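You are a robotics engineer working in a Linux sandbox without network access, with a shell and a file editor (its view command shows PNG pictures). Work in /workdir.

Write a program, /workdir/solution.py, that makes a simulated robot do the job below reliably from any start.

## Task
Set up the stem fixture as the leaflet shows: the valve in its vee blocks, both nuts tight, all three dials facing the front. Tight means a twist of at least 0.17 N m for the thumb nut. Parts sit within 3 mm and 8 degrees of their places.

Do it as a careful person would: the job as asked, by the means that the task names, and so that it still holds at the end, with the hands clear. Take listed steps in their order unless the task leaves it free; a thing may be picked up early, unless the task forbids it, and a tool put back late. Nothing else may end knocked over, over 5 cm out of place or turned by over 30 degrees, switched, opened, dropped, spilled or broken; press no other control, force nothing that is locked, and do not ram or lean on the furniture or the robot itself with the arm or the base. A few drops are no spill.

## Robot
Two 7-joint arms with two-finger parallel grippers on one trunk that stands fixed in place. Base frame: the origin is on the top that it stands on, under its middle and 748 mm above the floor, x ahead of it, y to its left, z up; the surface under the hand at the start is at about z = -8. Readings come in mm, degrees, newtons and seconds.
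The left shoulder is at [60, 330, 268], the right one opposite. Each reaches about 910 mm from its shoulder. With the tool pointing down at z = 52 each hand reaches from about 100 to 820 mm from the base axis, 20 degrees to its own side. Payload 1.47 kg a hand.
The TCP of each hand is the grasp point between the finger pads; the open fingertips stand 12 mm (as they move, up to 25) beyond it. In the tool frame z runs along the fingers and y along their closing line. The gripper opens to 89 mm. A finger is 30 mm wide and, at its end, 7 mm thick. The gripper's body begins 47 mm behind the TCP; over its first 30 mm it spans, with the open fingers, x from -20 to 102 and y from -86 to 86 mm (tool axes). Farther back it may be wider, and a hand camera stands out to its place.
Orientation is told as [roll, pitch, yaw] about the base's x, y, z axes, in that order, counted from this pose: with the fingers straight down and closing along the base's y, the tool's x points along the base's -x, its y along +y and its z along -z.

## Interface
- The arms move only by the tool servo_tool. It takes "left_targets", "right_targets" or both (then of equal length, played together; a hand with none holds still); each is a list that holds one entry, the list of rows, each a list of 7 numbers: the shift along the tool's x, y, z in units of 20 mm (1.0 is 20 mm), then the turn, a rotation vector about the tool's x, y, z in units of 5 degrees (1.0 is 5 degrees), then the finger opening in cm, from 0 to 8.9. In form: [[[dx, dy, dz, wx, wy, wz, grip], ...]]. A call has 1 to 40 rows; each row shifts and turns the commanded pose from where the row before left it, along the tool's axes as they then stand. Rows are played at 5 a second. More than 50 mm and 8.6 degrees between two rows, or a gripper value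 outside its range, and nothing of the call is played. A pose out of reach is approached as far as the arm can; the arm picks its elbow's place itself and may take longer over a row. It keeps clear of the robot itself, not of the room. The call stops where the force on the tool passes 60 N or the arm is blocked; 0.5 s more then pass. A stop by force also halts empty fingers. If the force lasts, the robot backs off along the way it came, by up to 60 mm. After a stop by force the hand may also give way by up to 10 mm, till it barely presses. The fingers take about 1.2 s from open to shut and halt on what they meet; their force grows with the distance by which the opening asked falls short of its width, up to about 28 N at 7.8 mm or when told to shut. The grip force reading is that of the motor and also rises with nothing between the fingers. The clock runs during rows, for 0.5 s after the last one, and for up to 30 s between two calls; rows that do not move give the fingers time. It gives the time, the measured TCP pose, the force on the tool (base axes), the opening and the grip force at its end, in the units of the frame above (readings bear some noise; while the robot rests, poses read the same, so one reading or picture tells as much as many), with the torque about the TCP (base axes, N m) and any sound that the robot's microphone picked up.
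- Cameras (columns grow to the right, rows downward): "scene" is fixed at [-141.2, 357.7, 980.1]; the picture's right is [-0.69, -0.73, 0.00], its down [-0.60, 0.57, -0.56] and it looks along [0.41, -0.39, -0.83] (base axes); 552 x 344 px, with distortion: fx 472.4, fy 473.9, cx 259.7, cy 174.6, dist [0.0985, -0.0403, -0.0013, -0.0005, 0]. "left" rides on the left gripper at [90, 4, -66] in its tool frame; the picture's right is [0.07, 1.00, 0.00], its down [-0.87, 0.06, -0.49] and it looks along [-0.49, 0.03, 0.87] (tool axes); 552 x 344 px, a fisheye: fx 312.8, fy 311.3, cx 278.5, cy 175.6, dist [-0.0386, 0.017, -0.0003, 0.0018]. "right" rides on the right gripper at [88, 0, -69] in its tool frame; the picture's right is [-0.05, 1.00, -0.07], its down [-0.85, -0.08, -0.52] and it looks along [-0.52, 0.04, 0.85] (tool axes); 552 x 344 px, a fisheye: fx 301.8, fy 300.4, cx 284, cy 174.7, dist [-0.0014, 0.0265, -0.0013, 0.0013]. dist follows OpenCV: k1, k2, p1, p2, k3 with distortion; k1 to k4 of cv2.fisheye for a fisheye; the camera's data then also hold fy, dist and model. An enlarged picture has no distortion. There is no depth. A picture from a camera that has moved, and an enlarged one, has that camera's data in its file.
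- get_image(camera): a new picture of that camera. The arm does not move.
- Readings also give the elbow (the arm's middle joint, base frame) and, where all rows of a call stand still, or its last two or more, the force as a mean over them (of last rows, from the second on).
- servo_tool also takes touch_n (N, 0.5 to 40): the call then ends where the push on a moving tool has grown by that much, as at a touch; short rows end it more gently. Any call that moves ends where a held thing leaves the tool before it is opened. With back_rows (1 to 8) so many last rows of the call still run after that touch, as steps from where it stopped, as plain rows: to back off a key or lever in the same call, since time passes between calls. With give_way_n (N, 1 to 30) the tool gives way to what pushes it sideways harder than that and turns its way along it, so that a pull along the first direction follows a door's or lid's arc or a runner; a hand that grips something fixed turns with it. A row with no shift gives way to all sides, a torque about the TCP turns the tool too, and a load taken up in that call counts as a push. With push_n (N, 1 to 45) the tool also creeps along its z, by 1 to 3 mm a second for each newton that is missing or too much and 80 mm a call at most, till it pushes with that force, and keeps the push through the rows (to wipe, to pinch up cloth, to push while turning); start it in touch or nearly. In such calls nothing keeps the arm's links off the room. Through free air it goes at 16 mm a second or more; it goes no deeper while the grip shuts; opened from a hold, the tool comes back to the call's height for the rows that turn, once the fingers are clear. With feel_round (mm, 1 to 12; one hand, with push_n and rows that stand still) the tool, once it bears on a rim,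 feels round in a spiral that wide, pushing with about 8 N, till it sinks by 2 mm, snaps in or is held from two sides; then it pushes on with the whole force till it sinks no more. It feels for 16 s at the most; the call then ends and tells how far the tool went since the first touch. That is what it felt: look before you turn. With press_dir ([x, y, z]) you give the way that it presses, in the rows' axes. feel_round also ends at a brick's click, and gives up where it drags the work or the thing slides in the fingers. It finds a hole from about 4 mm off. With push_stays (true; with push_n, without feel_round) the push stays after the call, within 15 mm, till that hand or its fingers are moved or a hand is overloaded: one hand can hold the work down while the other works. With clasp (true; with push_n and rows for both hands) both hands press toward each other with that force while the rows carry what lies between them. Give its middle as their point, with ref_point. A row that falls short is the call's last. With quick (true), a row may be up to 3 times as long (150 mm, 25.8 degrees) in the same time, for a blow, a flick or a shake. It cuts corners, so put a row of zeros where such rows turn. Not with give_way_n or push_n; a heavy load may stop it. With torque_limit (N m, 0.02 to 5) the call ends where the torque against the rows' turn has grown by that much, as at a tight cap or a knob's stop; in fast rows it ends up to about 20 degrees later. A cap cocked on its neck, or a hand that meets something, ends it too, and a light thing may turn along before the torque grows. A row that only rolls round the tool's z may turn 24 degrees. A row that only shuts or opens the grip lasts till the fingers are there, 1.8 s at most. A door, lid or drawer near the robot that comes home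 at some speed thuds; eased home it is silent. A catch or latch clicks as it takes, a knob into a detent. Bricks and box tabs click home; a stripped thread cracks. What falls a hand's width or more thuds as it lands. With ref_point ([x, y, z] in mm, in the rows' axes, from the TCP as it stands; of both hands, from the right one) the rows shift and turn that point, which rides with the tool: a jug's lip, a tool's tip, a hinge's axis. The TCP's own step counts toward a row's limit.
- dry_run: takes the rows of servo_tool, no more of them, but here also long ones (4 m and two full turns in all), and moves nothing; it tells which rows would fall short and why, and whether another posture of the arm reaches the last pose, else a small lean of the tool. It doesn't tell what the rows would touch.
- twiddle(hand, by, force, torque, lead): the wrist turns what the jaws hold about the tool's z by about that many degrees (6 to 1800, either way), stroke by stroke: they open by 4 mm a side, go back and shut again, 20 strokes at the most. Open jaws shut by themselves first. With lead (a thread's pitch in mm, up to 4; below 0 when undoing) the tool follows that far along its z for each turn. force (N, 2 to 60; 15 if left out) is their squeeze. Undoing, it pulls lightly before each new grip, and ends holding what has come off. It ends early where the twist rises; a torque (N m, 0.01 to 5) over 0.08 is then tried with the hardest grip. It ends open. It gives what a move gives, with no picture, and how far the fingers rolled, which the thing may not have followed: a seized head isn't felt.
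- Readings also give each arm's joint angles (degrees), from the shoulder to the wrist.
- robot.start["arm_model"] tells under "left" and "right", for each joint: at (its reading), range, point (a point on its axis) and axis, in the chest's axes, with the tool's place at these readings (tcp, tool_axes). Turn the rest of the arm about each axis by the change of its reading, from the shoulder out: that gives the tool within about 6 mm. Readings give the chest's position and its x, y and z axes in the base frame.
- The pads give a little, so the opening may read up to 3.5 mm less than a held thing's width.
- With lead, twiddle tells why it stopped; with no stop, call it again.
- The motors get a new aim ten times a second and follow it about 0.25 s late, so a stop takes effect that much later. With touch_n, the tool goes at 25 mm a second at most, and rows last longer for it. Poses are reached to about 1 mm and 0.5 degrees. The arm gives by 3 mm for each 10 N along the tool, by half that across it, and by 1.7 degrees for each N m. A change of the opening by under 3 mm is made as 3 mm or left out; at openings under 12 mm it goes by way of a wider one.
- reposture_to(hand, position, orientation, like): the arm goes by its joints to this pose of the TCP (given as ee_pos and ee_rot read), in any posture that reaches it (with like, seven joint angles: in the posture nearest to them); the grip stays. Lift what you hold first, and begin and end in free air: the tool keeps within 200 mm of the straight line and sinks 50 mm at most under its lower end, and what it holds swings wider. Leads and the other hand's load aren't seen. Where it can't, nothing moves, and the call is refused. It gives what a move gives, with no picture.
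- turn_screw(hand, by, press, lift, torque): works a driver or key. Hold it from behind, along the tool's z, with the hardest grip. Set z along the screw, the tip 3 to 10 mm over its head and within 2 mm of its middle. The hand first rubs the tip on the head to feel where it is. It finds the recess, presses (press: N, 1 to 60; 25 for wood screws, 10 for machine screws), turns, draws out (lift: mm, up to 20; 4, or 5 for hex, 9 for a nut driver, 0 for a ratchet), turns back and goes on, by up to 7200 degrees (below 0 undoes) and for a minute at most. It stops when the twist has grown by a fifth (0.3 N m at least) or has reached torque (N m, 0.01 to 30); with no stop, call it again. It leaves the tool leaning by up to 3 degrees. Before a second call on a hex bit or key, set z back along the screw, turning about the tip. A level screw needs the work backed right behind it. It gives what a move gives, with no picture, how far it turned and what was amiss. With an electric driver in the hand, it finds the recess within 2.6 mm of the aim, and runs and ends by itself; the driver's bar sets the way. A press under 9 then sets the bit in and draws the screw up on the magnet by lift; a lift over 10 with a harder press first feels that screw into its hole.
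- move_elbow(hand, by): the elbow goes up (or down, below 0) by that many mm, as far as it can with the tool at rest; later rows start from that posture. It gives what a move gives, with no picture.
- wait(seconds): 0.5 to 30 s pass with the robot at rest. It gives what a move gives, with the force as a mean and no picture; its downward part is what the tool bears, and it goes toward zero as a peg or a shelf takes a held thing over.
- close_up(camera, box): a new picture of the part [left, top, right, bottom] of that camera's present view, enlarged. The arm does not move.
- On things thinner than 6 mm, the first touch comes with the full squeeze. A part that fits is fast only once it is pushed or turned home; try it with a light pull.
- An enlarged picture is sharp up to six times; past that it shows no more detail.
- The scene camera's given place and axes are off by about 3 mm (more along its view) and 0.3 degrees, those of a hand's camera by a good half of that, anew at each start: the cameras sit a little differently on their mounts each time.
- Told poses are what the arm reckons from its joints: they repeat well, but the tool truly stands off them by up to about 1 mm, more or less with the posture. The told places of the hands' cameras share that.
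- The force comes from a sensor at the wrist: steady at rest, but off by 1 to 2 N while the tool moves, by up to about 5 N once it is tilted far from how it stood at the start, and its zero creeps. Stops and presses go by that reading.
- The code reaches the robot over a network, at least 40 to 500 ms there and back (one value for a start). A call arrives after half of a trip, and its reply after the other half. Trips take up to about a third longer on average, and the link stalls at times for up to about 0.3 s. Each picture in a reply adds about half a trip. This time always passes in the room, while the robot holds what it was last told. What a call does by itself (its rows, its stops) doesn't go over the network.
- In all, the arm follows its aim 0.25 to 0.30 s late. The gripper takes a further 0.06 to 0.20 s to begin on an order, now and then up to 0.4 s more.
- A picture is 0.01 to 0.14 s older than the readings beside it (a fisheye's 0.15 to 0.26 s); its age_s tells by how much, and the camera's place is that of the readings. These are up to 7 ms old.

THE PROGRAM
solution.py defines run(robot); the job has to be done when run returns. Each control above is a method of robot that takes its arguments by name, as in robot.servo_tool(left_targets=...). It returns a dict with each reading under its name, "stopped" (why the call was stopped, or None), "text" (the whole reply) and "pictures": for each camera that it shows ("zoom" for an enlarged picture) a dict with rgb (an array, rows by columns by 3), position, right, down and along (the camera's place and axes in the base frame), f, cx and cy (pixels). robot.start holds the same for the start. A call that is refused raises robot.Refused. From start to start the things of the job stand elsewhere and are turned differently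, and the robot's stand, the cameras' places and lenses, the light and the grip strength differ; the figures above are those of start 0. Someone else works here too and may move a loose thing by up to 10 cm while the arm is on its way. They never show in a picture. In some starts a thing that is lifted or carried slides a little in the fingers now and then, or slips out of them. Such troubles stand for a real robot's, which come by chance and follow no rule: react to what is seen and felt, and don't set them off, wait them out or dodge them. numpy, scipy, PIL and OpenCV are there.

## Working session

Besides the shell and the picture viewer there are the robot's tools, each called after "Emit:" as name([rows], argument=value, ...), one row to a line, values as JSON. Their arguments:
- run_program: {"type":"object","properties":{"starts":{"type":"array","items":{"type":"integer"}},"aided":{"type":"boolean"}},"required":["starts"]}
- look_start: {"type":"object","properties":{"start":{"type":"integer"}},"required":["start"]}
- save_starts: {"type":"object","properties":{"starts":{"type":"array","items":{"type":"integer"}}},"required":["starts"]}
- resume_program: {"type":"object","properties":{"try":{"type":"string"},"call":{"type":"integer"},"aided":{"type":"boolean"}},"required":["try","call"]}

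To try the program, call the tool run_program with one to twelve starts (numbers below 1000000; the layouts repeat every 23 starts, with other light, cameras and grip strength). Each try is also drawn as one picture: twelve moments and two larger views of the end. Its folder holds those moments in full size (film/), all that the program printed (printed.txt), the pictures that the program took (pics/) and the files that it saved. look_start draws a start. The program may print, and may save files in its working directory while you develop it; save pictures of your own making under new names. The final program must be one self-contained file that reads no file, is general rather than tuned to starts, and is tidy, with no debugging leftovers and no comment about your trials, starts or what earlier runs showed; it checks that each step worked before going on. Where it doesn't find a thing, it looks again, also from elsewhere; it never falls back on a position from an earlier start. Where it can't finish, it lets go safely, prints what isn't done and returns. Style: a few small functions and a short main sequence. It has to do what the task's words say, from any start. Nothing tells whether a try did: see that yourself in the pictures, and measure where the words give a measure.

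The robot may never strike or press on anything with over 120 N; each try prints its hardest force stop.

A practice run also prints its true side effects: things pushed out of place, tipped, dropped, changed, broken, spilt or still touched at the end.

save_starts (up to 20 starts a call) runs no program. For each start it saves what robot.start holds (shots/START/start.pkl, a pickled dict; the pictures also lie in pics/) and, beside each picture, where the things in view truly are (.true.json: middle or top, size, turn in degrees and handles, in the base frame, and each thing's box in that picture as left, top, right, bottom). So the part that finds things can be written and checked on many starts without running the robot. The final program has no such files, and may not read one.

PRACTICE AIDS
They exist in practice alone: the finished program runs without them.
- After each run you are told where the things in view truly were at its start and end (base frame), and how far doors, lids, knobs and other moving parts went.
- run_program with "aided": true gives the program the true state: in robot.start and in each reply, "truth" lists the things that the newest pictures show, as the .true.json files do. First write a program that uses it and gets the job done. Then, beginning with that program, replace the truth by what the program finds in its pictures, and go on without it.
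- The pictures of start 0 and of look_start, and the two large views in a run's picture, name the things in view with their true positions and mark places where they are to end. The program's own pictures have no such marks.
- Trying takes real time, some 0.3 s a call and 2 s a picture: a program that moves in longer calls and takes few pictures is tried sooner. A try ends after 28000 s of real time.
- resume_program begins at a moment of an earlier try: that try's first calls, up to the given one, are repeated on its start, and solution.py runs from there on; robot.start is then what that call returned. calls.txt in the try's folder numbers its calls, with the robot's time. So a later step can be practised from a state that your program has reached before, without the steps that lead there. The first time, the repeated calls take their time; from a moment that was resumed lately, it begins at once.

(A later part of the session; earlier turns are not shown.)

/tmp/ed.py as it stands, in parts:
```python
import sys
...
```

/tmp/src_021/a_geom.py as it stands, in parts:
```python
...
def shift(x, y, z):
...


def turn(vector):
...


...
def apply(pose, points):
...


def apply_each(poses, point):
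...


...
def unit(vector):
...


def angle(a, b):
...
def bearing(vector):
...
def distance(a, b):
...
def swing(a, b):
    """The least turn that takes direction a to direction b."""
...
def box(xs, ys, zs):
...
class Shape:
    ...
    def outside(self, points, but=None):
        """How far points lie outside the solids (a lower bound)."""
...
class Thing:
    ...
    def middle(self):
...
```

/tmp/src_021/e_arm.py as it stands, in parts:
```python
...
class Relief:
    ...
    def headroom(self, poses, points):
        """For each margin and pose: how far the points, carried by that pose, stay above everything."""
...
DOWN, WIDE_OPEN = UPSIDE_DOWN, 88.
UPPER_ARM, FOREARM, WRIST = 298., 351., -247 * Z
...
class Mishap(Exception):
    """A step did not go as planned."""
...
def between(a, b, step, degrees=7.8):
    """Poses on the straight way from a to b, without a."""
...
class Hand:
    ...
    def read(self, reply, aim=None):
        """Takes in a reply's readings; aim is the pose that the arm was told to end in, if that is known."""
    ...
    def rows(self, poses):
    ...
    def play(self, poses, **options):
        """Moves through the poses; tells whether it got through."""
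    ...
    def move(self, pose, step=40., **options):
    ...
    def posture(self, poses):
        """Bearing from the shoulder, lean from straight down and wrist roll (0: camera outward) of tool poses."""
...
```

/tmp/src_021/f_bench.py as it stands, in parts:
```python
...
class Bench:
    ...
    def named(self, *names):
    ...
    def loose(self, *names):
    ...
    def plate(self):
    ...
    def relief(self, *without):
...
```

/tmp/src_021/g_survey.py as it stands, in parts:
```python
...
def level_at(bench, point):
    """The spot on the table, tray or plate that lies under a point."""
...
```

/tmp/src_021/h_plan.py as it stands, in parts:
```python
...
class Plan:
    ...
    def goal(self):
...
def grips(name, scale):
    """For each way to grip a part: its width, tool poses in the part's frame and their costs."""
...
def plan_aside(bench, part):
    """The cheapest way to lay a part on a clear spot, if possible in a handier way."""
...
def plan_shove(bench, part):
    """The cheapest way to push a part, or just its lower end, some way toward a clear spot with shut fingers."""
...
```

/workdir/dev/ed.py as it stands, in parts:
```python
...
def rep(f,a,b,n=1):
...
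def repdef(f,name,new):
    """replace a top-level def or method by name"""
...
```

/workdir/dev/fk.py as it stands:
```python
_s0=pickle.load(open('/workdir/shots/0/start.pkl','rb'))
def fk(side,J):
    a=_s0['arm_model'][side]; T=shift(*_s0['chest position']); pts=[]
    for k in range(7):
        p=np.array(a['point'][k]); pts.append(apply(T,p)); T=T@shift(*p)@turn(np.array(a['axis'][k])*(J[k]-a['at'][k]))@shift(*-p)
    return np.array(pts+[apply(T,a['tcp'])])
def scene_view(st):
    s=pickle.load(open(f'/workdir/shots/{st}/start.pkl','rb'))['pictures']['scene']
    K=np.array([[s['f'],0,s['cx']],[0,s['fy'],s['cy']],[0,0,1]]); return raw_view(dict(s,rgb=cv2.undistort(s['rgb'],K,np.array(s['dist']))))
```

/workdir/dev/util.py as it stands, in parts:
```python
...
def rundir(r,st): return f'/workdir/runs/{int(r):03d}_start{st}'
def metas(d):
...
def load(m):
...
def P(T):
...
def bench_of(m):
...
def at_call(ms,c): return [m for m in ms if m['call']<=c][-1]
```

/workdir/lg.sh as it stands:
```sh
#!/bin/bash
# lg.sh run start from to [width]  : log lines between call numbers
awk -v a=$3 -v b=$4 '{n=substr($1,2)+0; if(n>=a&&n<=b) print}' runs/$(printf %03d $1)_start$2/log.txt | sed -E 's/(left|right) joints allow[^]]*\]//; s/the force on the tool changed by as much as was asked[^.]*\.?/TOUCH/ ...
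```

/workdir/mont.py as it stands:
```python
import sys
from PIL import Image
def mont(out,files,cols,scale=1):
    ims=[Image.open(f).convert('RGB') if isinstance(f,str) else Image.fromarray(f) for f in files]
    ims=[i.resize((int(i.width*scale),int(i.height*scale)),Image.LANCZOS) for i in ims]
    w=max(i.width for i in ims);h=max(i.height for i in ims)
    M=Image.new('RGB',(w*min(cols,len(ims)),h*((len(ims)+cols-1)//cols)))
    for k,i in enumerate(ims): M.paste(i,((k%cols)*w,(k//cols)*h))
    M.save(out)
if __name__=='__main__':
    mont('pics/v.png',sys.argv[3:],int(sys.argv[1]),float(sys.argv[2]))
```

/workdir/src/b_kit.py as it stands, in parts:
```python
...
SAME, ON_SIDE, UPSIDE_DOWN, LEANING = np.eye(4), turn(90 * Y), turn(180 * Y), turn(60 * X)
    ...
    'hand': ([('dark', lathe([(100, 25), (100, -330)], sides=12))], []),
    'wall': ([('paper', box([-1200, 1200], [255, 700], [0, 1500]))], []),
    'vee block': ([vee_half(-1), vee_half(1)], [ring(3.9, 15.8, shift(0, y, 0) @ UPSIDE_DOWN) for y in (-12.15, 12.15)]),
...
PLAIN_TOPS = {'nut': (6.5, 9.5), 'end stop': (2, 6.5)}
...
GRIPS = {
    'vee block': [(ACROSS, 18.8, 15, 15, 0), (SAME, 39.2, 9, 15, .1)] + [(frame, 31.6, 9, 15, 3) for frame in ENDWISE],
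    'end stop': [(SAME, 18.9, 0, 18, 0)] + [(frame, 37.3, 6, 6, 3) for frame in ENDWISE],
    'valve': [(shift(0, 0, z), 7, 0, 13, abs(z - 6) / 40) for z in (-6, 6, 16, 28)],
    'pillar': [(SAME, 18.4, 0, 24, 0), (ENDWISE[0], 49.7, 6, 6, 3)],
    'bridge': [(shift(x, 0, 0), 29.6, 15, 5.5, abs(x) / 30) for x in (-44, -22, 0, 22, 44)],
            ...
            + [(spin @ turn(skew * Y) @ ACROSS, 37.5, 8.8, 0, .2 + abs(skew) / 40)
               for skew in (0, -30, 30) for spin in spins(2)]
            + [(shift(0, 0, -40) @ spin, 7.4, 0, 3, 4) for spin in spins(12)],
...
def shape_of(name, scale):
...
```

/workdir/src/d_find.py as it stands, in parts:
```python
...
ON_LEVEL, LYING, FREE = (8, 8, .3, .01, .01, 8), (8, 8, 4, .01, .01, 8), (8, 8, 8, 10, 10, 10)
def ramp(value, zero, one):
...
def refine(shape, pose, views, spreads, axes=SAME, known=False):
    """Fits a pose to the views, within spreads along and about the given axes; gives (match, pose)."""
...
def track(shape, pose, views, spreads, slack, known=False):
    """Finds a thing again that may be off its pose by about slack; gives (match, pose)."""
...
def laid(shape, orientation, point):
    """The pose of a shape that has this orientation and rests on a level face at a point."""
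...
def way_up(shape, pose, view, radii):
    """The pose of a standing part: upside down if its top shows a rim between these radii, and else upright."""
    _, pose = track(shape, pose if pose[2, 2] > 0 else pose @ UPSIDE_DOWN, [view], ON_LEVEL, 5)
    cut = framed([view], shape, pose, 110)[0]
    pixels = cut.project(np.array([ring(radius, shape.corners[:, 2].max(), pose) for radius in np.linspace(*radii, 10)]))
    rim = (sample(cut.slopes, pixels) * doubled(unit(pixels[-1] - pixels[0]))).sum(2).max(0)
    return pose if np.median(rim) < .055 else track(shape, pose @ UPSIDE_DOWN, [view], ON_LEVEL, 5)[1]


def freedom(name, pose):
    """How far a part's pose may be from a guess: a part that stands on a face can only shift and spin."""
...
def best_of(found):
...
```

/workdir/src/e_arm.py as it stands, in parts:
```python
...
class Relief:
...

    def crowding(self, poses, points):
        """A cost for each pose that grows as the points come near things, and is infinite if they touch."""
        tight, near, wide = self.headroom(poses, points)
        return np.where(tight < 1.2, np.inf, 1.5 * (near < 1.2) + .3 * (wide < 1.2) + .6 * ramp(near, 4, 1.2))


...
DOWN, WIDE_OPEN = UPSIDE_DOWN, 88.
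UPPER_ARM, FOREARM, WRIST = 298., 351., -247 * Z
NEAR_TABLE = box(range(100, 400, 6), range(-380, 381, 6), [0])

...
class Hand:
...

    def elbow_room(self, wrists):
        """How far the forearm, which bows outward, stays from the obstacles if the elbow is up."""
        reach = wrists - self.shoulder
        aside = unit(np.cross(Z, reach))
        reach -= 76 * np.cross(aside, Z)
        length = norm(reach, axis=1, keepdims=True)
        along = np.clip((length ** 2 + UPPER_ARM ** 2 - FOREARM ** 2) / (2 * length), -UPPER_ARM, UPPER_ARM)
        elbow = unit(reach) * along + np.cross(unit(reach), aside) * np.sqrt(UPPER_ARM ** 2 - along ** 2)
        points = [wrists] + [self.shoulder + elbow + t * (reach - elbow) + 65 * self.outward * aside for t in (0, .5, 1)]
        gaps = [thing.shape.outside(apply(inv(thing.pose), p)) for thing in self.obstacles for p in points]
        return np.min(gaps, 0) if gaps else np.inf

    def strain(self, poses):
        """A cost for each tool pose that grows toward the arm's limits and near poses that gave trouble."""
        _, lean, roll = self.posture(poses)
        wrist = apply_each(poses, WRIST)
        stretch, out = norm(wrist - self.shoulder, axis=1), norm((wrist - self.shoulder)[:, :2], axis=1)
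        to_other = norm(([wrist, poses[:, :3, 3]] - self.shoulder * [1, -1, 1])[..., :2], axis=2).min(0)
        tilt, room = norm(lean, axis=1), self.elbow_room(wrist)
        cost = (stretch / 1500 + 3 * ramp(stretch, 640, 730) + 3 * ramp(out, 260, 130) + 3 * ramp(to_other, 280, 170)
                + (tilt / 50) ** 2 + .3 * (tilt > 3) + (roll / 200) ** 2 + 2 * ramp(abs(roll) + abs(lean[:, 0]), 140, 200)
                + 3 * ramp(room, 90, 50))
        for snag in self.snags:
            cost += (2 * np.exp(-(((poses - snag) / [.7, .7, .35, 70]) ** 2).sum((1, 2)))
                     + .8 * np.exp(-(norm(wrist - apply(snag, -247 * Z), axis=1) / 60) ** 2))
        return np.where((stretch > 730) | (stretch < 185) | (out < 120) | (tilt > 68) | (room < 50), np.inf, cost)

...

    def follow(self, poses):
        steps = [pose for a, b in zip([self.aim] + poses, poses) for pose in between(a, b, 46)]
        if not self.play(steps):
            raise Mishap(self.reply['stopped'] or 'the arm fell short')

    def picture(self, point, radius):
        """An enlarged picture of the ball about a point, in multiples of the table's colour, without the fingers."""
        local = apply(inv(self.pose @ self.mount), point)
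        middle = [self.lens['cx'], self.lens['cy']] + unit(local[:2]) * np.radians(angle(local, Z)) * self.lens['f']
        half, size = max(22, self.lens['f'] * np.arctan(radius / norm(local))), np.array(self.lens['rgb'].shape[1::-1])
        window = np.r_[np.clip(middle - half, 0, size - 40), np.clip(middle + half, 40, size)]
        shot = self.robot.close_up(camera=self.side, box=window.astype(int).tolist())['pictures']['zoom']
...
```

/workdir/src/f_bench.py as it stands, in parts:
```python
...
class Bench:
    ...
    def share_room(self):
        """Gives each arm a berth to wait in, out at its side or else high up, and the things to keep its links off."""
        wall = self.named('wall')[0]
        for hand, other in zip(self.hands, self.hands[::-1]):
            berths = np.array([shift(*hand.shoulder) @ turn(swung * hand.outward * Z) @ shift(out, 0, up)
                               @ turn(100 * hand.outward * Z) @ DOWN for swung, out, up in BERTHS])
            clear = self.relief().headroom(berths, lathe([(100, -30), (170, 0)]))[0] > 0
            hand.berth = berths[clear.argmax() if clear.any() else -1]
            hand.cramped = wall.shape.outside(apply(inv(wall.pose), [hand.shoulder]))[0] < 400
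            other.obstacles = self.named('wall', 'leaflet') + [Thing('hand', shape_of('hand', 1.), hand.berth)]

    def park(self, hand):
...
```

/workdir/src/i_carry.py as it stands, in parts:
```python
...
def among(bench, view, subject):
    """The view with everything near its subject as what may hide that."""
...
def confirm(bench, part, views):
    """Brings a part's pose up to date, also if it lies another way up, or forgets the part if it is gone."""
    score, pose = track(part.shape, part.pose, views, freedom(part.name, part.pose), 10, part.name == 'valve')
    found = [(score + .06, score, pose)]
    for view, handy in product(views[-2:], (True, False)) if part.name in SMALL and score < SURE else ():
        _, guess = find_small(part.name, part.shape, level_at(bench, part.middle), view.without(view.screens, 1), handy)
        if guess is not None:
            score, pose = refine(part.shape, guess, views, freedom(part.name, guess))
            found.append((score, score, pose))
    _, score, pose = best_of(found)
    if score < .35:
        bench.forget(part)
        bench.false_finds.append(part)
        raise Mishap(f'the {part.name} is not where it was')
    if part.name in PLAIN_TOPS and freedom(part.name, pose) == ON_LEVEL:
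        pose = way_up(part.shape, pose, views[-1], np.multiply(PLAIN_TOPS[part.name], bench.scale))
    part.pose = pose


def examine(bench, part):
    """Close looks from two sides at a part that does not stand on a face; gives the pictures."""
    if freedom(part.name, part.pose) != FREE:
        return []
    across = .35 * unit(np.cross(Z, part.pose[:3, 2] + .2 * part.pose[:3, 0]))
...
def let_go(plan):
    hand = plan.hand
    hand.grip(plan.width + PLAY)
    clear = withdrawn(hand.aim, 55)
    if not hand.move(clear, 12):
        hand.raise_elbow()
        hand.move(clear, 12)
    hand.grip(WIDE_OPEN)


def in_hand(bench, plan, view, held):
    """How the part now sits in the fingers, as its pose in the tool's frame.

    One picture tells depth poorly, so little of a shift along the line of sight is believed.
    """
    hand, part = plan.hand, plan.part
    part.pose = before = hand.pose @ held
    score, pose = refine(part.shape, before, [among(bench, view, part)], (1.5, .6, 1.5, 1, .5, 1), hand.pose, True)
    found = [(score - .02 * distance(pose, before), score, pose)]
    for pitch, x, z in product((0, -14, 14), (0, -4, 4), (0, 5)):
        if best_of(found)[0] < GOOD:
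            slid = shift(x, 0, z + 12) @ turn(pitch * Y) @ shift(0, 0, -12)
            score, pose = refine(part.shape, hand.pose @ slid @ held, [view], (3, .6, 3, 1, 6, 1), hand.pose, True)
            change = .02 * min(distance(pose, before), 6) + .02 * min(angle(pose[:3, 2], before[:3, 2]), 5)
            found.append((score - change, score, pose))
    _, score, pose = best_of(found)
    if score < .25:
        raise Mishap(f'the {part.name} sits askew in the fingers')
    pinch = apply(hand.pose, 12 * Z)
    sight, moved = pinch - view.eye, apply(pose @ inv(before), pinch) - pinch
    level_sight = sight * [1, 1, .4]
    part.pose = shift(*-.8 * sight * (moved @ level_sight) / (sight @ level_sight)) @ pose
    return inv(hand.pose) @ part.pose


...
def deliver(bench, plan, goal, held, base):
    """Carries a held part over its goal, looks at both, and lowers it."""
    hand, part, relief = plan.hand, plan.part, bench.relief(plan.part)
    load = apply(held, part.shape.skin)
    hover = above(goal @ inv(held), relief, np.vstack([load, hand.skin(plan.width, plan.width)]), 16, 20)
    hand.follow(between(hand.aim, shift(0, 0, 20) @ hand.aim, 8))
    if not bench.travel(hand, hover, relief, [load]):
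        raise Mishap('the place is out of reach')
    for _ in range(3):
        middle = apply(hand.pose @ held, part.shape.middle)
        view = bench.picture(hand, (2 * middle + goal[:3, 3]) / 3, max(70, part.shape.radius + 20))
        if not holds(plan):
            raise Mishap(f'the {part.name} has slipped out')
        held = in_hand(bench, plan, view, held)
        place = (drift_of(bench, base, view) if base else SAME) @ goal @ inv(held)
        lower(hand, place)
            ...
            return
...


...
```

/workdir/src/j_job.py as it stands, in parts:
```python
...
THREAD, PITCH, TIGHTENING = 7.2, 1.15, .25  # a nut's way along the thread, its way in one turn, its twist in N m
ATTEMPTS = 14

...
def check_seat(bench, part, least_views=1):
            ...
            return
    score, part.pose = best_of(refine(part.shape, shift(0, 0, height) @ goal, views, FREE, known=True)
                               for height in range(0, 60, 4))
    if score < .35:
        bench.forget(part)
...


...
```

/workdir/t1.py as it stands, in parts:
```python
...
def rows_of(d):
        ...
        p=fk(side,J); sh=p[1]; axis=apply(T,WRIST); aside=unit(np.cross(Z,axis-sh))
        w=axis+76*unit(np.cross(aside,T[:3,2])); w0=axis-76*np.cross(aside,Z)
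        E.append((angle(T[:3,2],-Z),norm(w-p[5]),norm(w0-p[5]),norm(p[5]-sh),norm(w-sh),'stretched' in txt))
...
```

```bash
cd /workdir && python3 - <<'E'
exec(open('/workdir/dev/ed.py').read())
rep('d_find',"np.median(rim) < .055","np.median(rim) < .04")
repdef('e_arm','elbow_room','''
    def elbow_room(self, poses):
        """For tool poses: how far the arm is stretched, and how far its bowed forearm stays from the obstacles."""
        wrists = apply_each(poses, WRIST)
        aside = unit(np.cross(Z, wrists - self.shoulder))
        reach = wrists + WRIST_OFFSET * unit(np.cross(aside, poses[:, :3, 2])) - self.shoulder
        length = norm(reach, axis=1, keepdims=True)
        along = np.clip((length ** 2 + UPPER_ARM ** 2 - FOREARM ** 2) / (2 * length), -UPPER_ARM, UPPER_ARM)
        elbow = unit(reach) * along + np.cross(unit(reach), aside) * np.sqrt(UPPER_ARM ** 2 - along ** 2)
        forearm = [reach] + [elbow + t * (reach - elbow) + 65 * self.outward * aside for t in (0, .5, .8)]
        gaps = [thing.shape.outside(apply(inv(thing.pose), points))
                for thing in self.obstacles for points in (wrists, *self.shoulder + forearm)]
        return length[:, 0], np.min([np.full(len(poses), 500.), *gaps], 0)
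''')
rep('e_arm',"UPPER_ARM, FOREARM, WRIST = 298., 351., -247 * Z","UPPER_ARM, FOREARM, WRIST_OFFSET, WRIST = 298., 351., 76., -247 * Z")
rep('e_arm',"""        wrist = apply_each(poses, WRIST)
        stretch, out = norm(wrist - self.shoulder, axis=1), norm((wrist - self.shoulder)[:, :2], axis=1)
""","""        wrist, (stretch, room) = apply_each(poses, WRIST), self.elbow_room(poses)
        tilt, out = norm(lean, axis=1), norm((wrist - self.shoulder)[:, :2], axis=1)
""")
rep('e_arm',"""        tilt, room = norm(lean, axis=1), self.elbow_room(wrist)
        cost = (stretch / 1500 + 3 * ramp(stretch, 640, 730)""","""        cost = (stretch / 1350 + 3 * ramp(stretch, 570, 650)""")
rep('e_arm',"apply(snag, -247 * Z)","apply(snag, WRIST)")
rep('e_arm',"(stretch > 730) | (stretch < 185)","(stretch > 650) | (stretch < 112)")
repdef('e_arm','route','''
    def arc(self, start, roll, goal, bulge):
        """Closely spaced poses that swing round the shoulder from start to goal, farther out by bulge midway."""
        ends = np.array([start, goal])
        headings, leans, rolls = self.posture(ends)
        rolls[0] += 360 * round((roll - rolls[0]) / 360)
        offsets = ends[:, :3, 3] - self.shoulder
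        ends = np.c_[headings, leans, rolls, bearing(offsets), norm(offsets[:, :2], axis=1), offsets[:, 2], [0, np.pi]]
        count = int(max(distance(start, goal) / 30, norm(np.diff(leans, axis=0)) / 5, np.ptp(headings + rolls) / 6.5)) + 1
        return np.array([shift(*self.shoulder + apply(turn(v[5] * Z), [v[6] + bulge * np.sin(v[8]), 0, v[7]]))
                         @ turn(v[0] * Z) @ turn(v[1:4]) @ turn((v[4] + 180) * Z) @ DOWN
                         for v in np.linspace(*ends, 3 * count + 1)])

    def route(self, start, roll, goal, relief, skin):
        """Poses that lead from above start to above goal over everything, with room for the elbow, or None."""
        found = []
        for bulge in (0, 50, 100) if self.cramped else (0,):
            poses = relief.lifted_over(self.arc(start, roll, goal, bulge), skin)[::3]
            if poses[:, 2, 3].max() < max(560, start[2, 3], goal[2, 3]) + 1:
                stretch, room = self.elbow_room(poses)
                found.append((min(room.min(), 90) - bulge * (.05 + (stretch.max() > 580)), list(poses)))
        return best_of(found)[1]
''')
rep('e_arm',"""    def crowding(self, poses, points):""",'''    def lifted_over(self, poses, points):
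        """A row of poses, raised in one hump so that the points pass well over everything."""
        tight, _, wide = self.headroom(poses, points)
        over_floor = (poses[:, 2, :3] @ points.T).min(1) + poses[:, 2, 3] - self.floor
        needed = poses[:, 2, 3] + np.maximum(22 - np.maximum(wide, tight - 90), 68 - over_floor).clip(0)
        needed = sliding_window_view(np.pad(needed, 3, 'edge'), 7).max(1)
        poses[:, 2, 3] = np.minimum(np.maximum.accumulate(needed), np.maximum.accumulate(needed[::-1])[::-1])
        return poses

    def crowding(self, poses, points):''')
rep('b_kit',"""    'wall': (""","""    'work': ([('iron', box([-120, 120], [-22, 22], [0, 130])), ('table', box([-1200, 1200], [-1200, 1200], [-40, 0]))], []),
    'wall': (""")
rep('f_bench',"""            other.obstacles = self.named('wall', 'leaflet') + [Thing('hand', shape_of('hand', 1.), hand.berth)]
""","""            other.obstacles = self.named('wall', 'leaflet') + [Thing('hand', shape_of('hand', 1.), hand.berth),
                                                               Thing('work', shape_of('work', 1.), self.plate.pose)]
""")
rep('i_carry',"""def in_hand(bench, plan, view, held):
    \"\"\"How the part now sits in the fingers, as its pose in the tool's frame.
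""","""def in_hand(bench, plan, view, held):
    \"\"\"How the part now sits in the fingers, as its pose in the tool's frame, and whether that could be seen.
""")
rep('i_carry',"""        raise Mishap(f'the {part.name} sits askew in the fingers')
    pinch""","""        return held, False
    pinch""")
rep('i_carry',"    return inv(hand.pose) @ part.pose\n","    return inv(hand.pose) @ part.pose, True\n")
rep('i_carry',"""        held = in_hand(bench, plan, view, held)
""","""        held, seen = in_hand(bench, plan, view, held)
        if base and not seen:
            raise Mishap(f'the {part.name} cannot be made out in the fingers')
""")
E
cat > t3.py <<'E'
exec(open('/workdir/t1.py').read().split("if __name__")[0])
for d in sorted(glob.glob('runs/021_start*')):
    ms=metas(d); b=bench_of(ms[70]); H={h.side:h for h in b.hands}; rows=[]
    for c,side,T,J,txt in rows_of(d):
        h=H[side]; ob=h.obstacles; rr=[]
        for o in ob: h.obstacles=[o]; rr.append(round(h.elbow_room(T[None])[1][0]))
        h.obstacles=ob
        if c>140: rows.append((c,side[0],'leant' in txt,rr,round(h.elbow_room(T[None])[0][0])))
    print(d[5:],[h.cramped for h in b.hands],'min clear',np.min([r[3] for r in rows if not r[2]],0),'leant',[r[3] for r in rows if r[2]][:4], 'stretch',min(r[4] for r in rows))
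E
python3 t3.py
```

```text
021_start11 [np.True_, np.False_] min clear [ 35  46 230  86] leant [[90, 155, 500, 183], [66, 152, 500, 191], [66, 152, 500, 190], [65, 150, 500, 194]] stretch 180
021_start23 [np.False_, np.False_] min clear [182 299 343 135] leant [] stretch 145
021_start24 [np.False_, np.False_] min clear [108 214 332  40] leant [[292, 459, 413, 40]] stretch 129
021_start27 [np.False_, np.False_] min clear [ 87 231 275 101] leant [] stretch 126
021_start28 [np.False_, np.False_] min clear [ 89 233 329 115] leant [] stretch 147
021_start30 [np.False_, np.False_] min clear [102 221 325 106] leant [] stretch 165
021_start34 [np.True_, np.False_] min clear [133  -9  93  92] leant [[223, 56, 500, 460], [221, 52, 500, 451], [162, 54, 500, 279], [227, 25, 500, 451]] stretch 184
021_start35 [np.False_, np.False_] min clear [147 210 327 103] leant [] stretch 164
021_start37 [np.False_, np.False_] min clear [198 270 301  23] leant [] stretch 164
021_start43 [np.False_, np.False_] min clear [173 289 323  85] leant [] stretch 147
```

```bash
cd /workdir && J=1 ./lg.sh 21 11 864 1035 150 | grep -E '\. l .* \[(8[3-9]|9)[0-9.]+ ' | sed -E 's/F \[[^]]*\]//' | cut -c1-130; cat > t2.py <<'E'
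exec(open('/workdir/dev/util.py').read())
for d in sorted(glob.glob('runs/021_start*')):
    ms=metas(d); k=0
    for a,m in zip(ms,ms[1:]):
        if 'examine' in m['caller'] and 'examine' in a['caller'] and norm(a['point']-m['point'])<.01:
            b=bench_of(m); part=min(b.loose(),key=lambda t:norm(t.middle-m['point']))
            if part.name!='dial' or abs(part.pose[2,1])<.9: continue
            k+=1
            if k>3: break
            vs=[among(b,load(x),part) for x in (a,m)]
            s,T=track(part.shape,part.pose,vs,FREE,10)
            flat=laid(part.shape,swing(T[:3,1],Z*T[2,1])@T,level_at(b,apply(T,part.shape.middle)))
            s2,T2=track(part.shape,flat,vs,ON_LEVEL,10)
            tr=[(t['centre'],t['tilt']) for t in sorted(m['truth'] or [],key=lambda t:norm(t['centre']-m['point']))[:1]]
            print(d[5:],m['n'],'%.2f'%s,apply(T,part.shape.middle),T[2,:3],'%.2f'%s2,apply(T2,part.shape.middle),tr)
E
python3 t2.py
```

```text
[869] . l 6 [880.8 129.7 117. ] [-2 39 166]  w 88.1 J [5 68 19 48 -30 29 15] the left forearm leant on something, up to 43 N harde
[870] . l move_elbow {'by': 300} [880.7 129.6 116.8] [-2 39 166]  w 88.1 J [10 66 7 50 -13 26 8] left hand out of reach, approache
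[892] . l 6 [897.7 125.8 105.5] [-1 41 164]  w 88.1 J [11 75 8 37 -9 28 1] the left forearm leant on something, up to 52 N hardest
[893] . l move_elbow {'by': 300} [897.3 125. 104.4] [-1 41 164]  w 88.1 J [11 75 8 37 -9 28 1] left hand out of reach, approached 
[894] . l 1 [896.7 124.3 102.3] [0 41 164]  w 0.0 J [11 75 7 38 -9 27 2] the left forearm leant on something, up to 52 N hardest p
[895] . l 19 {'touch_n': 4} [903.1 125.8 116.3] [-1 42 164]  w 0.0 J [11 75 7 35 -9 27 1] the left forearm leant on something, up 
[896] . l 3 [899.7 125.4 156.9] [-1 41 164]  w 0.0 J [11 72 8 34 -9 34 1] hardest press of base, trunk or arm so far: 61 N
[897] . l move_elbow {'by': 300} [899.8 125.8 156.9] [-1 41 164]  w 0.0 J [11 72 8 34 -9 34 1] left hand out of reach, approached 
[933] . l 6 [895.7 124. 90.7] [0 40 165]  w 87.7 J [9 77 13 35 -17 29 4] hardest press of base, trunk or arm so far: 61 N
[934] . l move_elbow {'by': 300} [895.5 124.3 91.7] [0 40 165]  w 88.1 J [9 77 13 35 -17 29 5] left hand out of reach, approached 
[935] . l 1 [895.5 124.3 91.7] [0 40 165]  w 0.0 J [9 77 13 35 -17 29 5] hardest press of base, trunk or arm so far: 61 N
[936] . l 16 {'touch_n': 4} [893.8 124.6 33.7] [0 40 165]  w 0.0 J [12 88 9 23 -10 29 1] left hand out of reach, approached as far
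[937] . l 16 {'touch_n': 6} [830.8 127.3 27.1] [0 40 165]  w 0.0 J [10 63 5 72 -14 5 9] hardest press of base, trunk or arm so far
[939] . l move_elbow {'by': 300} [830.7 127.3 87. ] [0 40 165]  w 0.0 J [9 55 6 75 -14 10 8] left hand out of reach, approached as
[980] . l 5 [855.4 131.6 79.9] [0 40 -165]  w 88.4 J [22 65 -9 54 -28 30 56] hardest press of base, trunk or arm so far: 61 N
[981] . l 1 [855.4 131.7 80.2] [0 40 -165]  w 0.0 J [22 65 -9 55 -28 30 56] hardest press of base, trunk or arm so far: 61 N
[982] . l 14 {'touch_n': 4} [856.8 131.6 27.9] [0 40 -165]  w 0.0 J [22 72 -11 51 -28 27 59] hardest press of base, trunk or arm s
[1025] . l 5 [836.7 154.7 79.7] [4 -36 6]  w 88.1 J [7 60 13 64 -50 32 -125] hardest press of base, trunk or arm so far: 61 N
[1026] . l move_elbow {'by': 300} [836.6 154.7 79.8] [4 -36 6]  w 88.1 J [7 60 13 64 -50 32 -125] left hand out of reach, approach
[1029] . l 1 [836.6 154.8 79.7] [4 -36 6]  w 16.3 J [7 60 13 64 -50 32 -125] hardest press of base, trunk or arm so far: 61 N
[1030] . l 1 [838.7 153. 75.6] [3 -36 6]  w 16.3 J [8 60 13 63 -50 32 -124] hardest press of base, trunk or arm so far: 61 N
[1031] . l 12 {'touch_n': 4} [838. 154.7 30.3] [3 -36 6]  w 16.3 J [8 65 10 61 -52 29 -122] hardest press of base, trunk or arm so
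[1032] . l 1 [838. 154.7 30.3] [3 -36 6]  w 7.0 J [8 65 10 61 -52 29 -122] hardest press of base, trunk or arm so far: 61 N
[1033] . l 3 [837.1 154.5 49.7] [3 -36 6]  w 7.0 J [8 63 11 62 -51 30 -123] hardest press of base, trunk or arm so far: 61 N
021_start11 82 0.62 [648.55  92.52   6.51] [0.06 1.   0.02] 0.55 [648.67  92.47   5.7 ] [([649.0, 93.0, 6.0], 90)]
021_start11 109 0.46 [884.96 144.32   1.7 ] [-0.04  0.99  0.11] 0.43 [884.6  143.33   5.41] [([885.0, 143.0, 6.0], 90)]
021_start11 111 0.53 [886.2  143.79   2.03] [-0.    1.    0.04] 0.50 [885.08 143.16   5.38] [([885.0, 143.0, 6.0], 90)]
021_start23 86 0.50 [ 406.15 -534.29    2.49] [0.09 1.   0.02] 0.52 [ 406.52 -533.77    0.3 ] [([407.0, -534.0, 1.0], 90)]
021_start23 96 0.52 [ 409.35 -156.11   -0.78] [ 0.12  0.99 -0.01] 0.51 [ 408.73 -156.2     0.24] [([411.0, -158.0, 1.0], 90)]
021_start24 118 0.57 [427.54 -31.68   1.16] [-0.   -1.    0.01] 0.42 [427.46 -31.11  -1.01] [([427.0, -32.0, -1.0], 90)]
021_start24 132 0.66 [ 485.53 -269.54   -0.9 ] [ 0.06  1.   -0.01] 0.62 [ 485.55 -269.51   -1.14] [([486.0, -269.0, -1.0], 90)]
021_start24 137 0.49 [421.03 259.46  -1.48] [0.09 0.99 0.08] 0.53 [420.28 260.01  -1.33] [([420.0, 260.0, -1.0], 90)]
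021_start27 86 0.50 [ 481.23 -138.17    0.63] [-0.06  1.    0.  ] 0.53 [ 480.08 -137.02   -1.04] [([480.0, -137.0, -1.0], 90)]
021_start27 93 0.61 [ 392.31 -271.1    -0.25] [-0.05  1.   -0.  ] 0.55 [ 392.27 -271.     -0.61] [([391.0, -271.0, -1.0], 90)]
021_start27 102 0.58 [ 209.31 -412.     -0.5 ] [-0.02  1.   -0.03] 0.56 [ 209.31 -411.97   -0.8 ] [([209.0, -412.0, -1.0], 90)]
021_start28 145 0.41 [216.1   12.46   3.02] [0.1  0.99 0.05] 0.33 [216.01  12.53   2.39] [([215.0, 11.0, 3.0], 90)]
021_start28 152 0.58 [ 358.9  -269.94   10.49] [-0.08  0.98 -0.19] 0.30 [ 356.97 -269.18    2.31] [([359.0, -270.0, 9.0], 100)]
021_start28 157 0.41 [162.07 119.14   3.02] [0.12 0.99 0.05] 0.39 [161.62 119.24   2.35] [([160.0, 120.0, 3.0], 90)]
021_start30 38 0.59 [ 329.74 -288.92   25.03] [-0.05  1.    0.01] 0.56 [ 329.65 -288.96   24.9 ] [([330.0, -289.0, 25.0], 90)]
021_start30 86 0.51 [179.91  59.92   4.22] [-0.04  1.    0.06] 0.52 [180.31  60.06   5.03] [([181.0, 60.0, 5.0], 90)]
021_start30 93 0.52 [ 173.79 -485.83    5.13] [-0.01 -1.    0.04] 0.49 [ 173.94 -485.61    4.89] [([174.0, -486.0, 5.0], 90)]
021_start35 100 0.59 [ 188.36 -438.64    4.24] [-0.04  1.   -0.06] 0.53 [ 187.94 -438.69    2.87] [([189.0, -439.0, 4.0], 93)]
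021_start35 102 0.57 [ 188.61 -438.56    4.  ] [-0.04  1.   -0.06] 0.49 [ 189.12 -438.62    2.78] [([189.0, -439.0, 4.0], 93)]
021_start35 107 0.60 [280.41  19.78   2.92] [0.04 1.   0.01] 0.57 [280.44  19.74   2.76] [([281.0, 20.0, 2.0], 90)]
021_start37 92 0.62 [518.97 -29.19   7.06] [ 0.06  1.   -0.01] 0.49 [518.99 -29.04   5.42] [([519.0, -29.0, 5.0], 90)]
021_start37 101 0.54 [289.54  69.75   5.19] [-0.09  1.    0.03] 0.55 [289.66  69.89   5.23] [([290.0, 69.0, 5.0], 90)]
021_start43 100 0.44 [ 516.34 -245.11    3.07] [-0.01  1.   -0.06] 0.35 [ 514.98 -245.6    -1.06] [([516.0, -245.0, -1.0], 90)]
021_start43 107 0.62 [276.48  13.42  -0.74] [ 0.01 -1.    0.02] 0.60 [276.54  13.44  -0.79] [([277.0, 13.0, -1.0], 90)]
021_start43 116 0.65 [219.27 113.14  -1.99] [-0.05  1.   -0.01] 0.59 [219.05 113.27  -1.04] [([220.0, 114.0, -1.0], 90)]
```

```bash
cd /workdir && python3 - <<'E'
exec(open('/workdir/dev/ed.py').read())
repdef('e_arm','follow','''
    def follow(self, poses):
        """Moves along the poses, and backs off if the arm runs into something."""
        steps = [self.aim] + [pose for a, b in zip([self.aim] + poses, poses) for pose in between(a, b, 46)]
        if not self.play(steps[1:]):
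            trouble = self.reply['stopped'] or 'the arm fell short'
            if 'blocked' in trouble:
                self.snags.append(self.pose)
                self.move(steps[max(0, np.argmin([distance(step, self.pose) for step in steps]) - 2)])
            raise Mishap(trouble)
''')
rep('i_carry',"""    if part.name in PLAIN_TOPS and freedom(part.name, pose) == ON_LEVEL:
        pose = way_up(part.shape, pose, views[-1], np.multiply(PLAIN_TOPS[part.name], bench.scale))
    part.pose = pose
""",'''    part.pose = pose
    if part.name in PLAIN_TOPS and freedom(part.name, pose) == ON_LEVEL:
        part.pose = way_up(part.shape, pose, views[-1], np.multiply(PLAIN_TOPS[part.name], bench.scale))
    if part.name == 'dial' and abs(pose[2, 1]) > .97:
        flat = laid(part.shape, swing(pose[:3, 1], pose[2, 1] * Z) @ pose, level_at(bench, part.middle))
        _, part.pose = best_of([(.7 * score, pose), track(part.shape, flat, views, ON_LEVEL, 10)])
''')
rep('j_job',"""    score, part.pose = best_of(refine(part.shape, shift(0, 0, height) @ goal, views, FREE, known=True)
                               for height in range(0, 60, 4))
""","""    score, part.pose = best_of(refine(part.shape, shift(0, 0, height) @ goal @ flip, views, FREE, known=True)
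                               for height, flip in [(0, UPSIDE_DOWN), *product(range(0, 60, 4), [SAME])])
""")
rep('j_job',"ATTEMPTS = 14","ATTEMPTS = 20")
E
cat > t2.py <<'E'
exec(open('/workdir/dev/util.py').read())
import json
for st in (11,34,57,80,103,126):
    t=json.load(open(glob.glob(f'shots/{st}/pics/*scene.true.json')[0])); t=t if isinstance(t,list) else t.get('things',t)
    print(st,[(x['centre'],x['tilt'],x['yaw']) for x in t if x['name']=='dial gauge' and x['centre'][0]>800])
def show(p): return (round(float(p.cost),1),p.hand and (p.hand.side,round(p.width),P(p.pick),P(p.place),np.round(p.hand.elbow_room(p.pick[None])).ravel()))
for st,c in ((11,772),(34,416)):
    b=bench_of(at_call(metas(rundir(21,st)),c)); part=max(b.loose('dial'),key=lambda t:t.middle[0]); T=part.pose
    part.pose=laid(part.shape,swing(T[:3,1],Z*T[2,1])@T,level_at(b,part.middle))
    print(st,P(part.pose),show(plan_aside(b,part)),show(plan_shove(b,part)))
T=part.pose; mid=shift(*part.middle)
for a in range(0,360,20):
    part.pose=mid@turn(a*Z)@inv(mid)@T
    print(P(part.pose),show(plan_aside(b,part)),show(plan_shove(b,part)))
E
python3 t2.py
```

```text
11 [([885.0, 143.0, 6.0], 90, 155.0)]
34 [([880.0, 131.0, 6.0], 90, 136.0)]
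57 [([901.0, 154.0, 6.0], 90, 102.0)]
80 [([902.0, 155.0, 6.0], 90, 135.0)]
103 [([877.0, 126.0, 6.0], 90, 116.0)]
126 [([878.0, 144.0, 6.0], 90, 127.0)]
11 (892.5 159.0 5.5|x147 z90/57) (inf, None) (inf, None)
34 (891.4 142.2 5.8|x136 z90/46) (inf, None) (inf, None)
(891.4 142.2 5.8|x136 z90/46) (inf, None) (inf, None)
(886.4 145.5 5.8|x156 z90/66) (inf, None) (inf, None)
(880.6 146.9 5.8|x176 z90/86) (inf, None) (inf, None)
(874.7 146.2 5.8|x-164 z90/106) (inf, None) (inf, None)
(869.3 143.6 5.8|x-144 z90/126) (inf, None) (inf, None)
(865.2 139.3 5.8|x-124 z90/146) (8.5, ('left', 37, '(863.1 139.4 29.6|x-4 z150/-4)', '(338.9 -81.0 29.6|x-60 z150/-60)', array([641.,  64.]))) (inf, None)
(862.8 133.8 5.8|x-104 z90/166) (10.0, ('left', 37, '(860.7 134.3 29.6|x-14 z150/-14)', '(330.3 -83.3 29.6|x-60 z150/-60)', array([638.,  60.]))) (inf, None)
(862.4 127.9 5.8|x-84 z90/-174) (inf, None) (inf, None)
(864.1 122.2 5.8|x-64 z90/-154) (inf, None) (inf, None)
(867.6 117.4 5.8|x-44 z90/-134) (inf, None) (inf, None)
(872.6 114.1 5.8|x-24 z90/-114) (inf, None) (inf, None)
(878.4 112.6 5.8|x-4 z90/-94) (inf, None) (inf, None)
(884.3 113.3 5.8|x16 z90/-74) (inf, None) (21.4, ('left', 0, '(882.4 152.5 28.6|x15 z140/15)', '(827.9 144.8 28.6|x15 z140/15)', array([648.,  52.])))
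(889.7 115.9 5.8|x36 z90/-54) (inf, None) (19.2, ('left', 0, '(873.1 155.1 28.6|x15 z140/15)', '(822.5 133.5 28.6|x15 z140/15)', array([639.,  73.])))
(893.8 120.2 5.8|x56 z90/-34) (inf, None) (inf, None)
(896.2 125.7 5.8|x76 z90/-14) (11.1, ('left', 7, '(855.5 135.6 30.0|x-14 z150/-14)', '(327.6 -78.6 30.0|x-60 z150/-60)', array([632.,  60.]))) (inf, None)
(896.5 131.6 5.8|x96 z90/6) (9.8, ('left', 7, '(851.8 126.7 29.5|x6 z143/6)', '(326.1 -75.8 29.5|x-60 z142/-60)', array([622.,  93.]))) (inf, None)
(894.9 137.4 5.8|x116 z90/26) (11.1, ('left', 37, '(882.3 138.2 30.4|x-4 z143/-4)', '(348.6 -97.7 30.4|x-60 z142/-60)', array([642.,  57.]))) (inf, None)
```

```bash
cd /workdir && python3 - <<'E'
exec(open('/workdir/dev/ed.py').read())
repdef('e_arm','raise_elbow','''
    def mind_elbow(self):
        """Brings the elbow back up if it has sagged; beside a wall, tucks that of an outstretched arm inward."""
        joints, place, tilt, elbow = (self.reply[f'{self.side}_{key}'] for key in ('joint angles', 'ee_pos', 'ee_rot', 'elbow'))
        reach = apply(self.pose, WRIST) - self.shoulder
        normal = np.cross(reach, elbow - self.shoulder)
        with suppress(self.robot.Refused):
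            if self.cramped and joints[1] > 35:
                if joints[2] > -TUCK:
                    like = joints + np.array([.4, 0, -1, 0, 1, 0, 0]) * (joints[2] + TUCK + 15)
                    self.read(self.robot.reposture_to(hand=self.side, position=place, orientation=tilt, like=like.tolist()))
            elif angle(normal, np.cross(reach, Z)) > (5 if self.cramped and normal[2] * self.outward > 0 else 32):
                self.read(self.robot.move_elbow(hand=self.side, by=300), self.aim)
''')
for f in ('f_bench','h_plan','i_carry'): rep(f,'raise_elbow','mind_elbow',0)
rep('e_arm',"NEAR_TABLE =","TUCK = 25  # how far, at least, the elbow of an outstretched arm leans away from a wall\nNEAR_TABLE =")
rep('e_arm',"""        elbow = unit(reach) * along + np.cross(unit(reach), aside) * np.sqrt(UPPER_ARM ** 2 - along ** 2)
        forearm = [reach] + [elbow + t * (reach - elbow) + 65 * self.outward * aside for t in (0, .5, .8)]
""","""        up, out = np.cross(unit(reach), aside), self.outward * aside
        tuck = np.radians(TUCK) * self.cramped * ramp(length, 520, 580)
        elbow = unit(reach) * along + unit(up - tuck * out) * np.sqrt(UPPER_ARM ** 2 - along ** 2)
        forearm = [reach] + [elbow + t * (reach - elbow) + 65 * unit(out + tuck * up) for t in (0, .3, .6)]
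""")
rep('b_kit',"for skew in (0, -30, 30)","for skew in (0, -30, 30, -50, 50)")
E
python3 t2.py | tail -20; python3 - <<'E'
exec(open('/workdir/dev/util.py').read())
for (fr,*_),(w,t,c) in zip(GRIPS['dial'],grips('dial',1.0)): print(round(w),len(t),c.min().round(2) if len(c) else None,end=' | ')
E
```

```text
11 (892.5 159.0 5.5|x147 z90/57) (8.7, ('left', 37, '(885.8 158.1 30.8|x7 z143/7)', '(273.7 -1.9 30.8|x-80 z142/-80)', array([646.,  82.]))) (13.9, ('left', 0, '(890.0 127.0 28.3|x-15 z140/-15)', '(825.0 129.2 28.3|x-15 z140/-15)', array([645.,  67.])))
34 (891.4 142.2 5.8|x136 z90/46) (8.8, ('left', 37, '(884.6 142.6 31.1|x-4 z143/-4)', '(352.8 -94.8 31.1|x-50 z142/-50)', array([643.,  79.]))) (inf, None)
(891.4 142.2 5.8|x136 z90/46) (8.8, ('left', 37, '(884.6 142.6 31.1|x-4 z143/-4)', '(352.8 -94.8 31.1|x-50 z142/-50)', array([643.,  79.]))) (inf, None)
(886.4 145.5 5.8|x156 z90/66) (inf, None) (inf, None)
(880.6 146.9 5.8|x176 z90/86) (inf, None) (inf, None)
(874.7 146.2 5.8|x-164 z90/106) (inf, None) (inf, None)
(869.3 143.6 5.8|x-144 z90/126) (7.4, ('left', 37, '(867.2 143.7 29.6|x-4 z150/-4)', '(338.3 -81.4 29.6|x-40 z150/-40)', array([644.,  87.]))) (inf, None)
(865.2 139.3 5.8|x-124 z90/146) (6.5, ('left', 37, '(863.1 139.4 29.6|x-4 z150/-4)', '(338.9 -81.0 29.6|x-60 z150/-60)', array([641.,  93.]))) (inf, None)
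(862.8 133.8 5.8|x-104 z90/166) (8.0, ('left', 37, '(855.3 135.7 29.2|x-14 z150/-14)', '(327.5 -78.4 29.2|x-60 z150/-60)', array([632.,  89.]))) (inf, None)
(862.4 127.9 5.8|x-84 z90/-174) (inf, None) (21.5, ('left', 0, '(892.9 147.5 28.6|x-0 z140/-0)', '(819.2 116.1 28.6|x-0 z140/-0)', array([647.,  70.])))
(864.1 122.2 5.8|x-64 z90/-154) (inf, None) (inf, None)
(867.6 117.4 5.8|x-44 z90/-134) (inf, None) (inf, None)
(872.6 114.1 5.8|x-24 z90/-114) (inf, None) (inf, None)
(878.4 112.6 5.8|x-4 z90/-94) (inf, None) (inf, None)
(884.3 113.3 5.8|x16 z90/-74) (inf, None) (19.8, ('left', 0, '(882.4 152.5 28.6|x15 z140/15)', '(827.9 144.8 28.6|x15 z140/15)', array([648.,  74.])))
(889.7 115.9 5.8|x36 z90/-54) (inf, None) (17.9, ('left', 0, '(873.1 155.1 28.6|x15 z140/15)', '(822.5 133.5 28.6|x15 z140/15)', array([639., 105.])))
(893.8 120.2 5.8|x56 z90/-34) (inf, None) (inf, None)
(896.2 125.7 5.8|x76 z90/-14) (9.0, ('left', 7, '(855.5 135.6 30.0|x-14 z150/-14)', '(327.6 -78.6 30.0|x-60 z150/-60)', array([632.,  89.]))) (inf, None)
(896.5 131.6 5.8|x96 z90/6) (9.6, ('left', 7, '(854.9 127.0 30.0|x6 z150/6)', '(327.6 -78.6 30.0|x-60 z150/-60)', array([642., 108.]))) (inf, None)
(894.9 137.4 5.8|x116 z90/26) (9.1, ('left', 37, '(882.3 138.2 30.4|x-4 z143/-4)', '(348.6 -97.7 30.4|x-60 z142/-60)', array([642.,  83.]))) (inf, None)
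18 1494 0.04 | 18 1494 0.04 | 38 1228 0.22 | 38 1228 0.22 | 38 1028 0.98 | 38 1036 0.98 | 38 1036 0.98 | 38 1028 0.98 | 38 85 1.56 | 38 101 1.56 | 38 101 1.56 | 38 85 1.56 | 7 559 4.03 | 7 539 4.03 | 7 544 4.03 | 7 541 4.03 | 7 547 4.03 | 7 554 4.03 | 7 559 4.03 | 7 539 4.03 | 7 544 4.03 | 7 541 4.03 | 7 547 4.03 | 7 554 4.03 | 
```

```bash
cd /workdir && sed -i 's/w0=axis-76\*np.cross(aside,Z)/w0=axis+76*unit(np.cross(np.cross(axis-sh,T[:3,2]),T[:3,2]))/; s/norm(w-sh),.stretched. in txt/norm(w-sh),norm(w0-sh)/' t1.py && python3 t1.py | head -16
```

```text
0 5 787 [10.2  29.02 58.14] [10.47 28.95 60.36]
5 25 340 [12.75 33.81 64.35] [15.52 34.99 57.49]
25 40 213 [25.   50.46 99.82] [24.36 44.89 87.12]
40 70 97 [ 32.34 108.97 143.34] [ 46.18  83.63 140.96]
[[ 40.52   4.77   6.74 648.77 648.42 648.38]
 [ 41.06   7.62  11.33 646.38 646.18 646.02]
 [ 41.01   4.49   4.94 645.76 645.23 645.23]
 [ 40.52   4.81   7.35 645.29 644.49 644.46]
 [ 40.     9.63  10.61 645.19 644.38 644.37]
 [ 41.06   6.64  10.41 644.01 643.63 643.49]
 [ 41.01   3.     3.39 643.91 643.06 643.06]
 [ 41.06   8.73  13.24 639.96 639.65 639.45]
 [  1.     8.93   8.96 628.23 629.48 629.48]
 [ 28.15  24.56  16.32 628.14 628.66 628.2 ]
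 [ 29.25  24.13  16.8  626.7  624.4  623.98]
 [ 29.14  26.77  17.73 626.7  625.65 625.11]]
```

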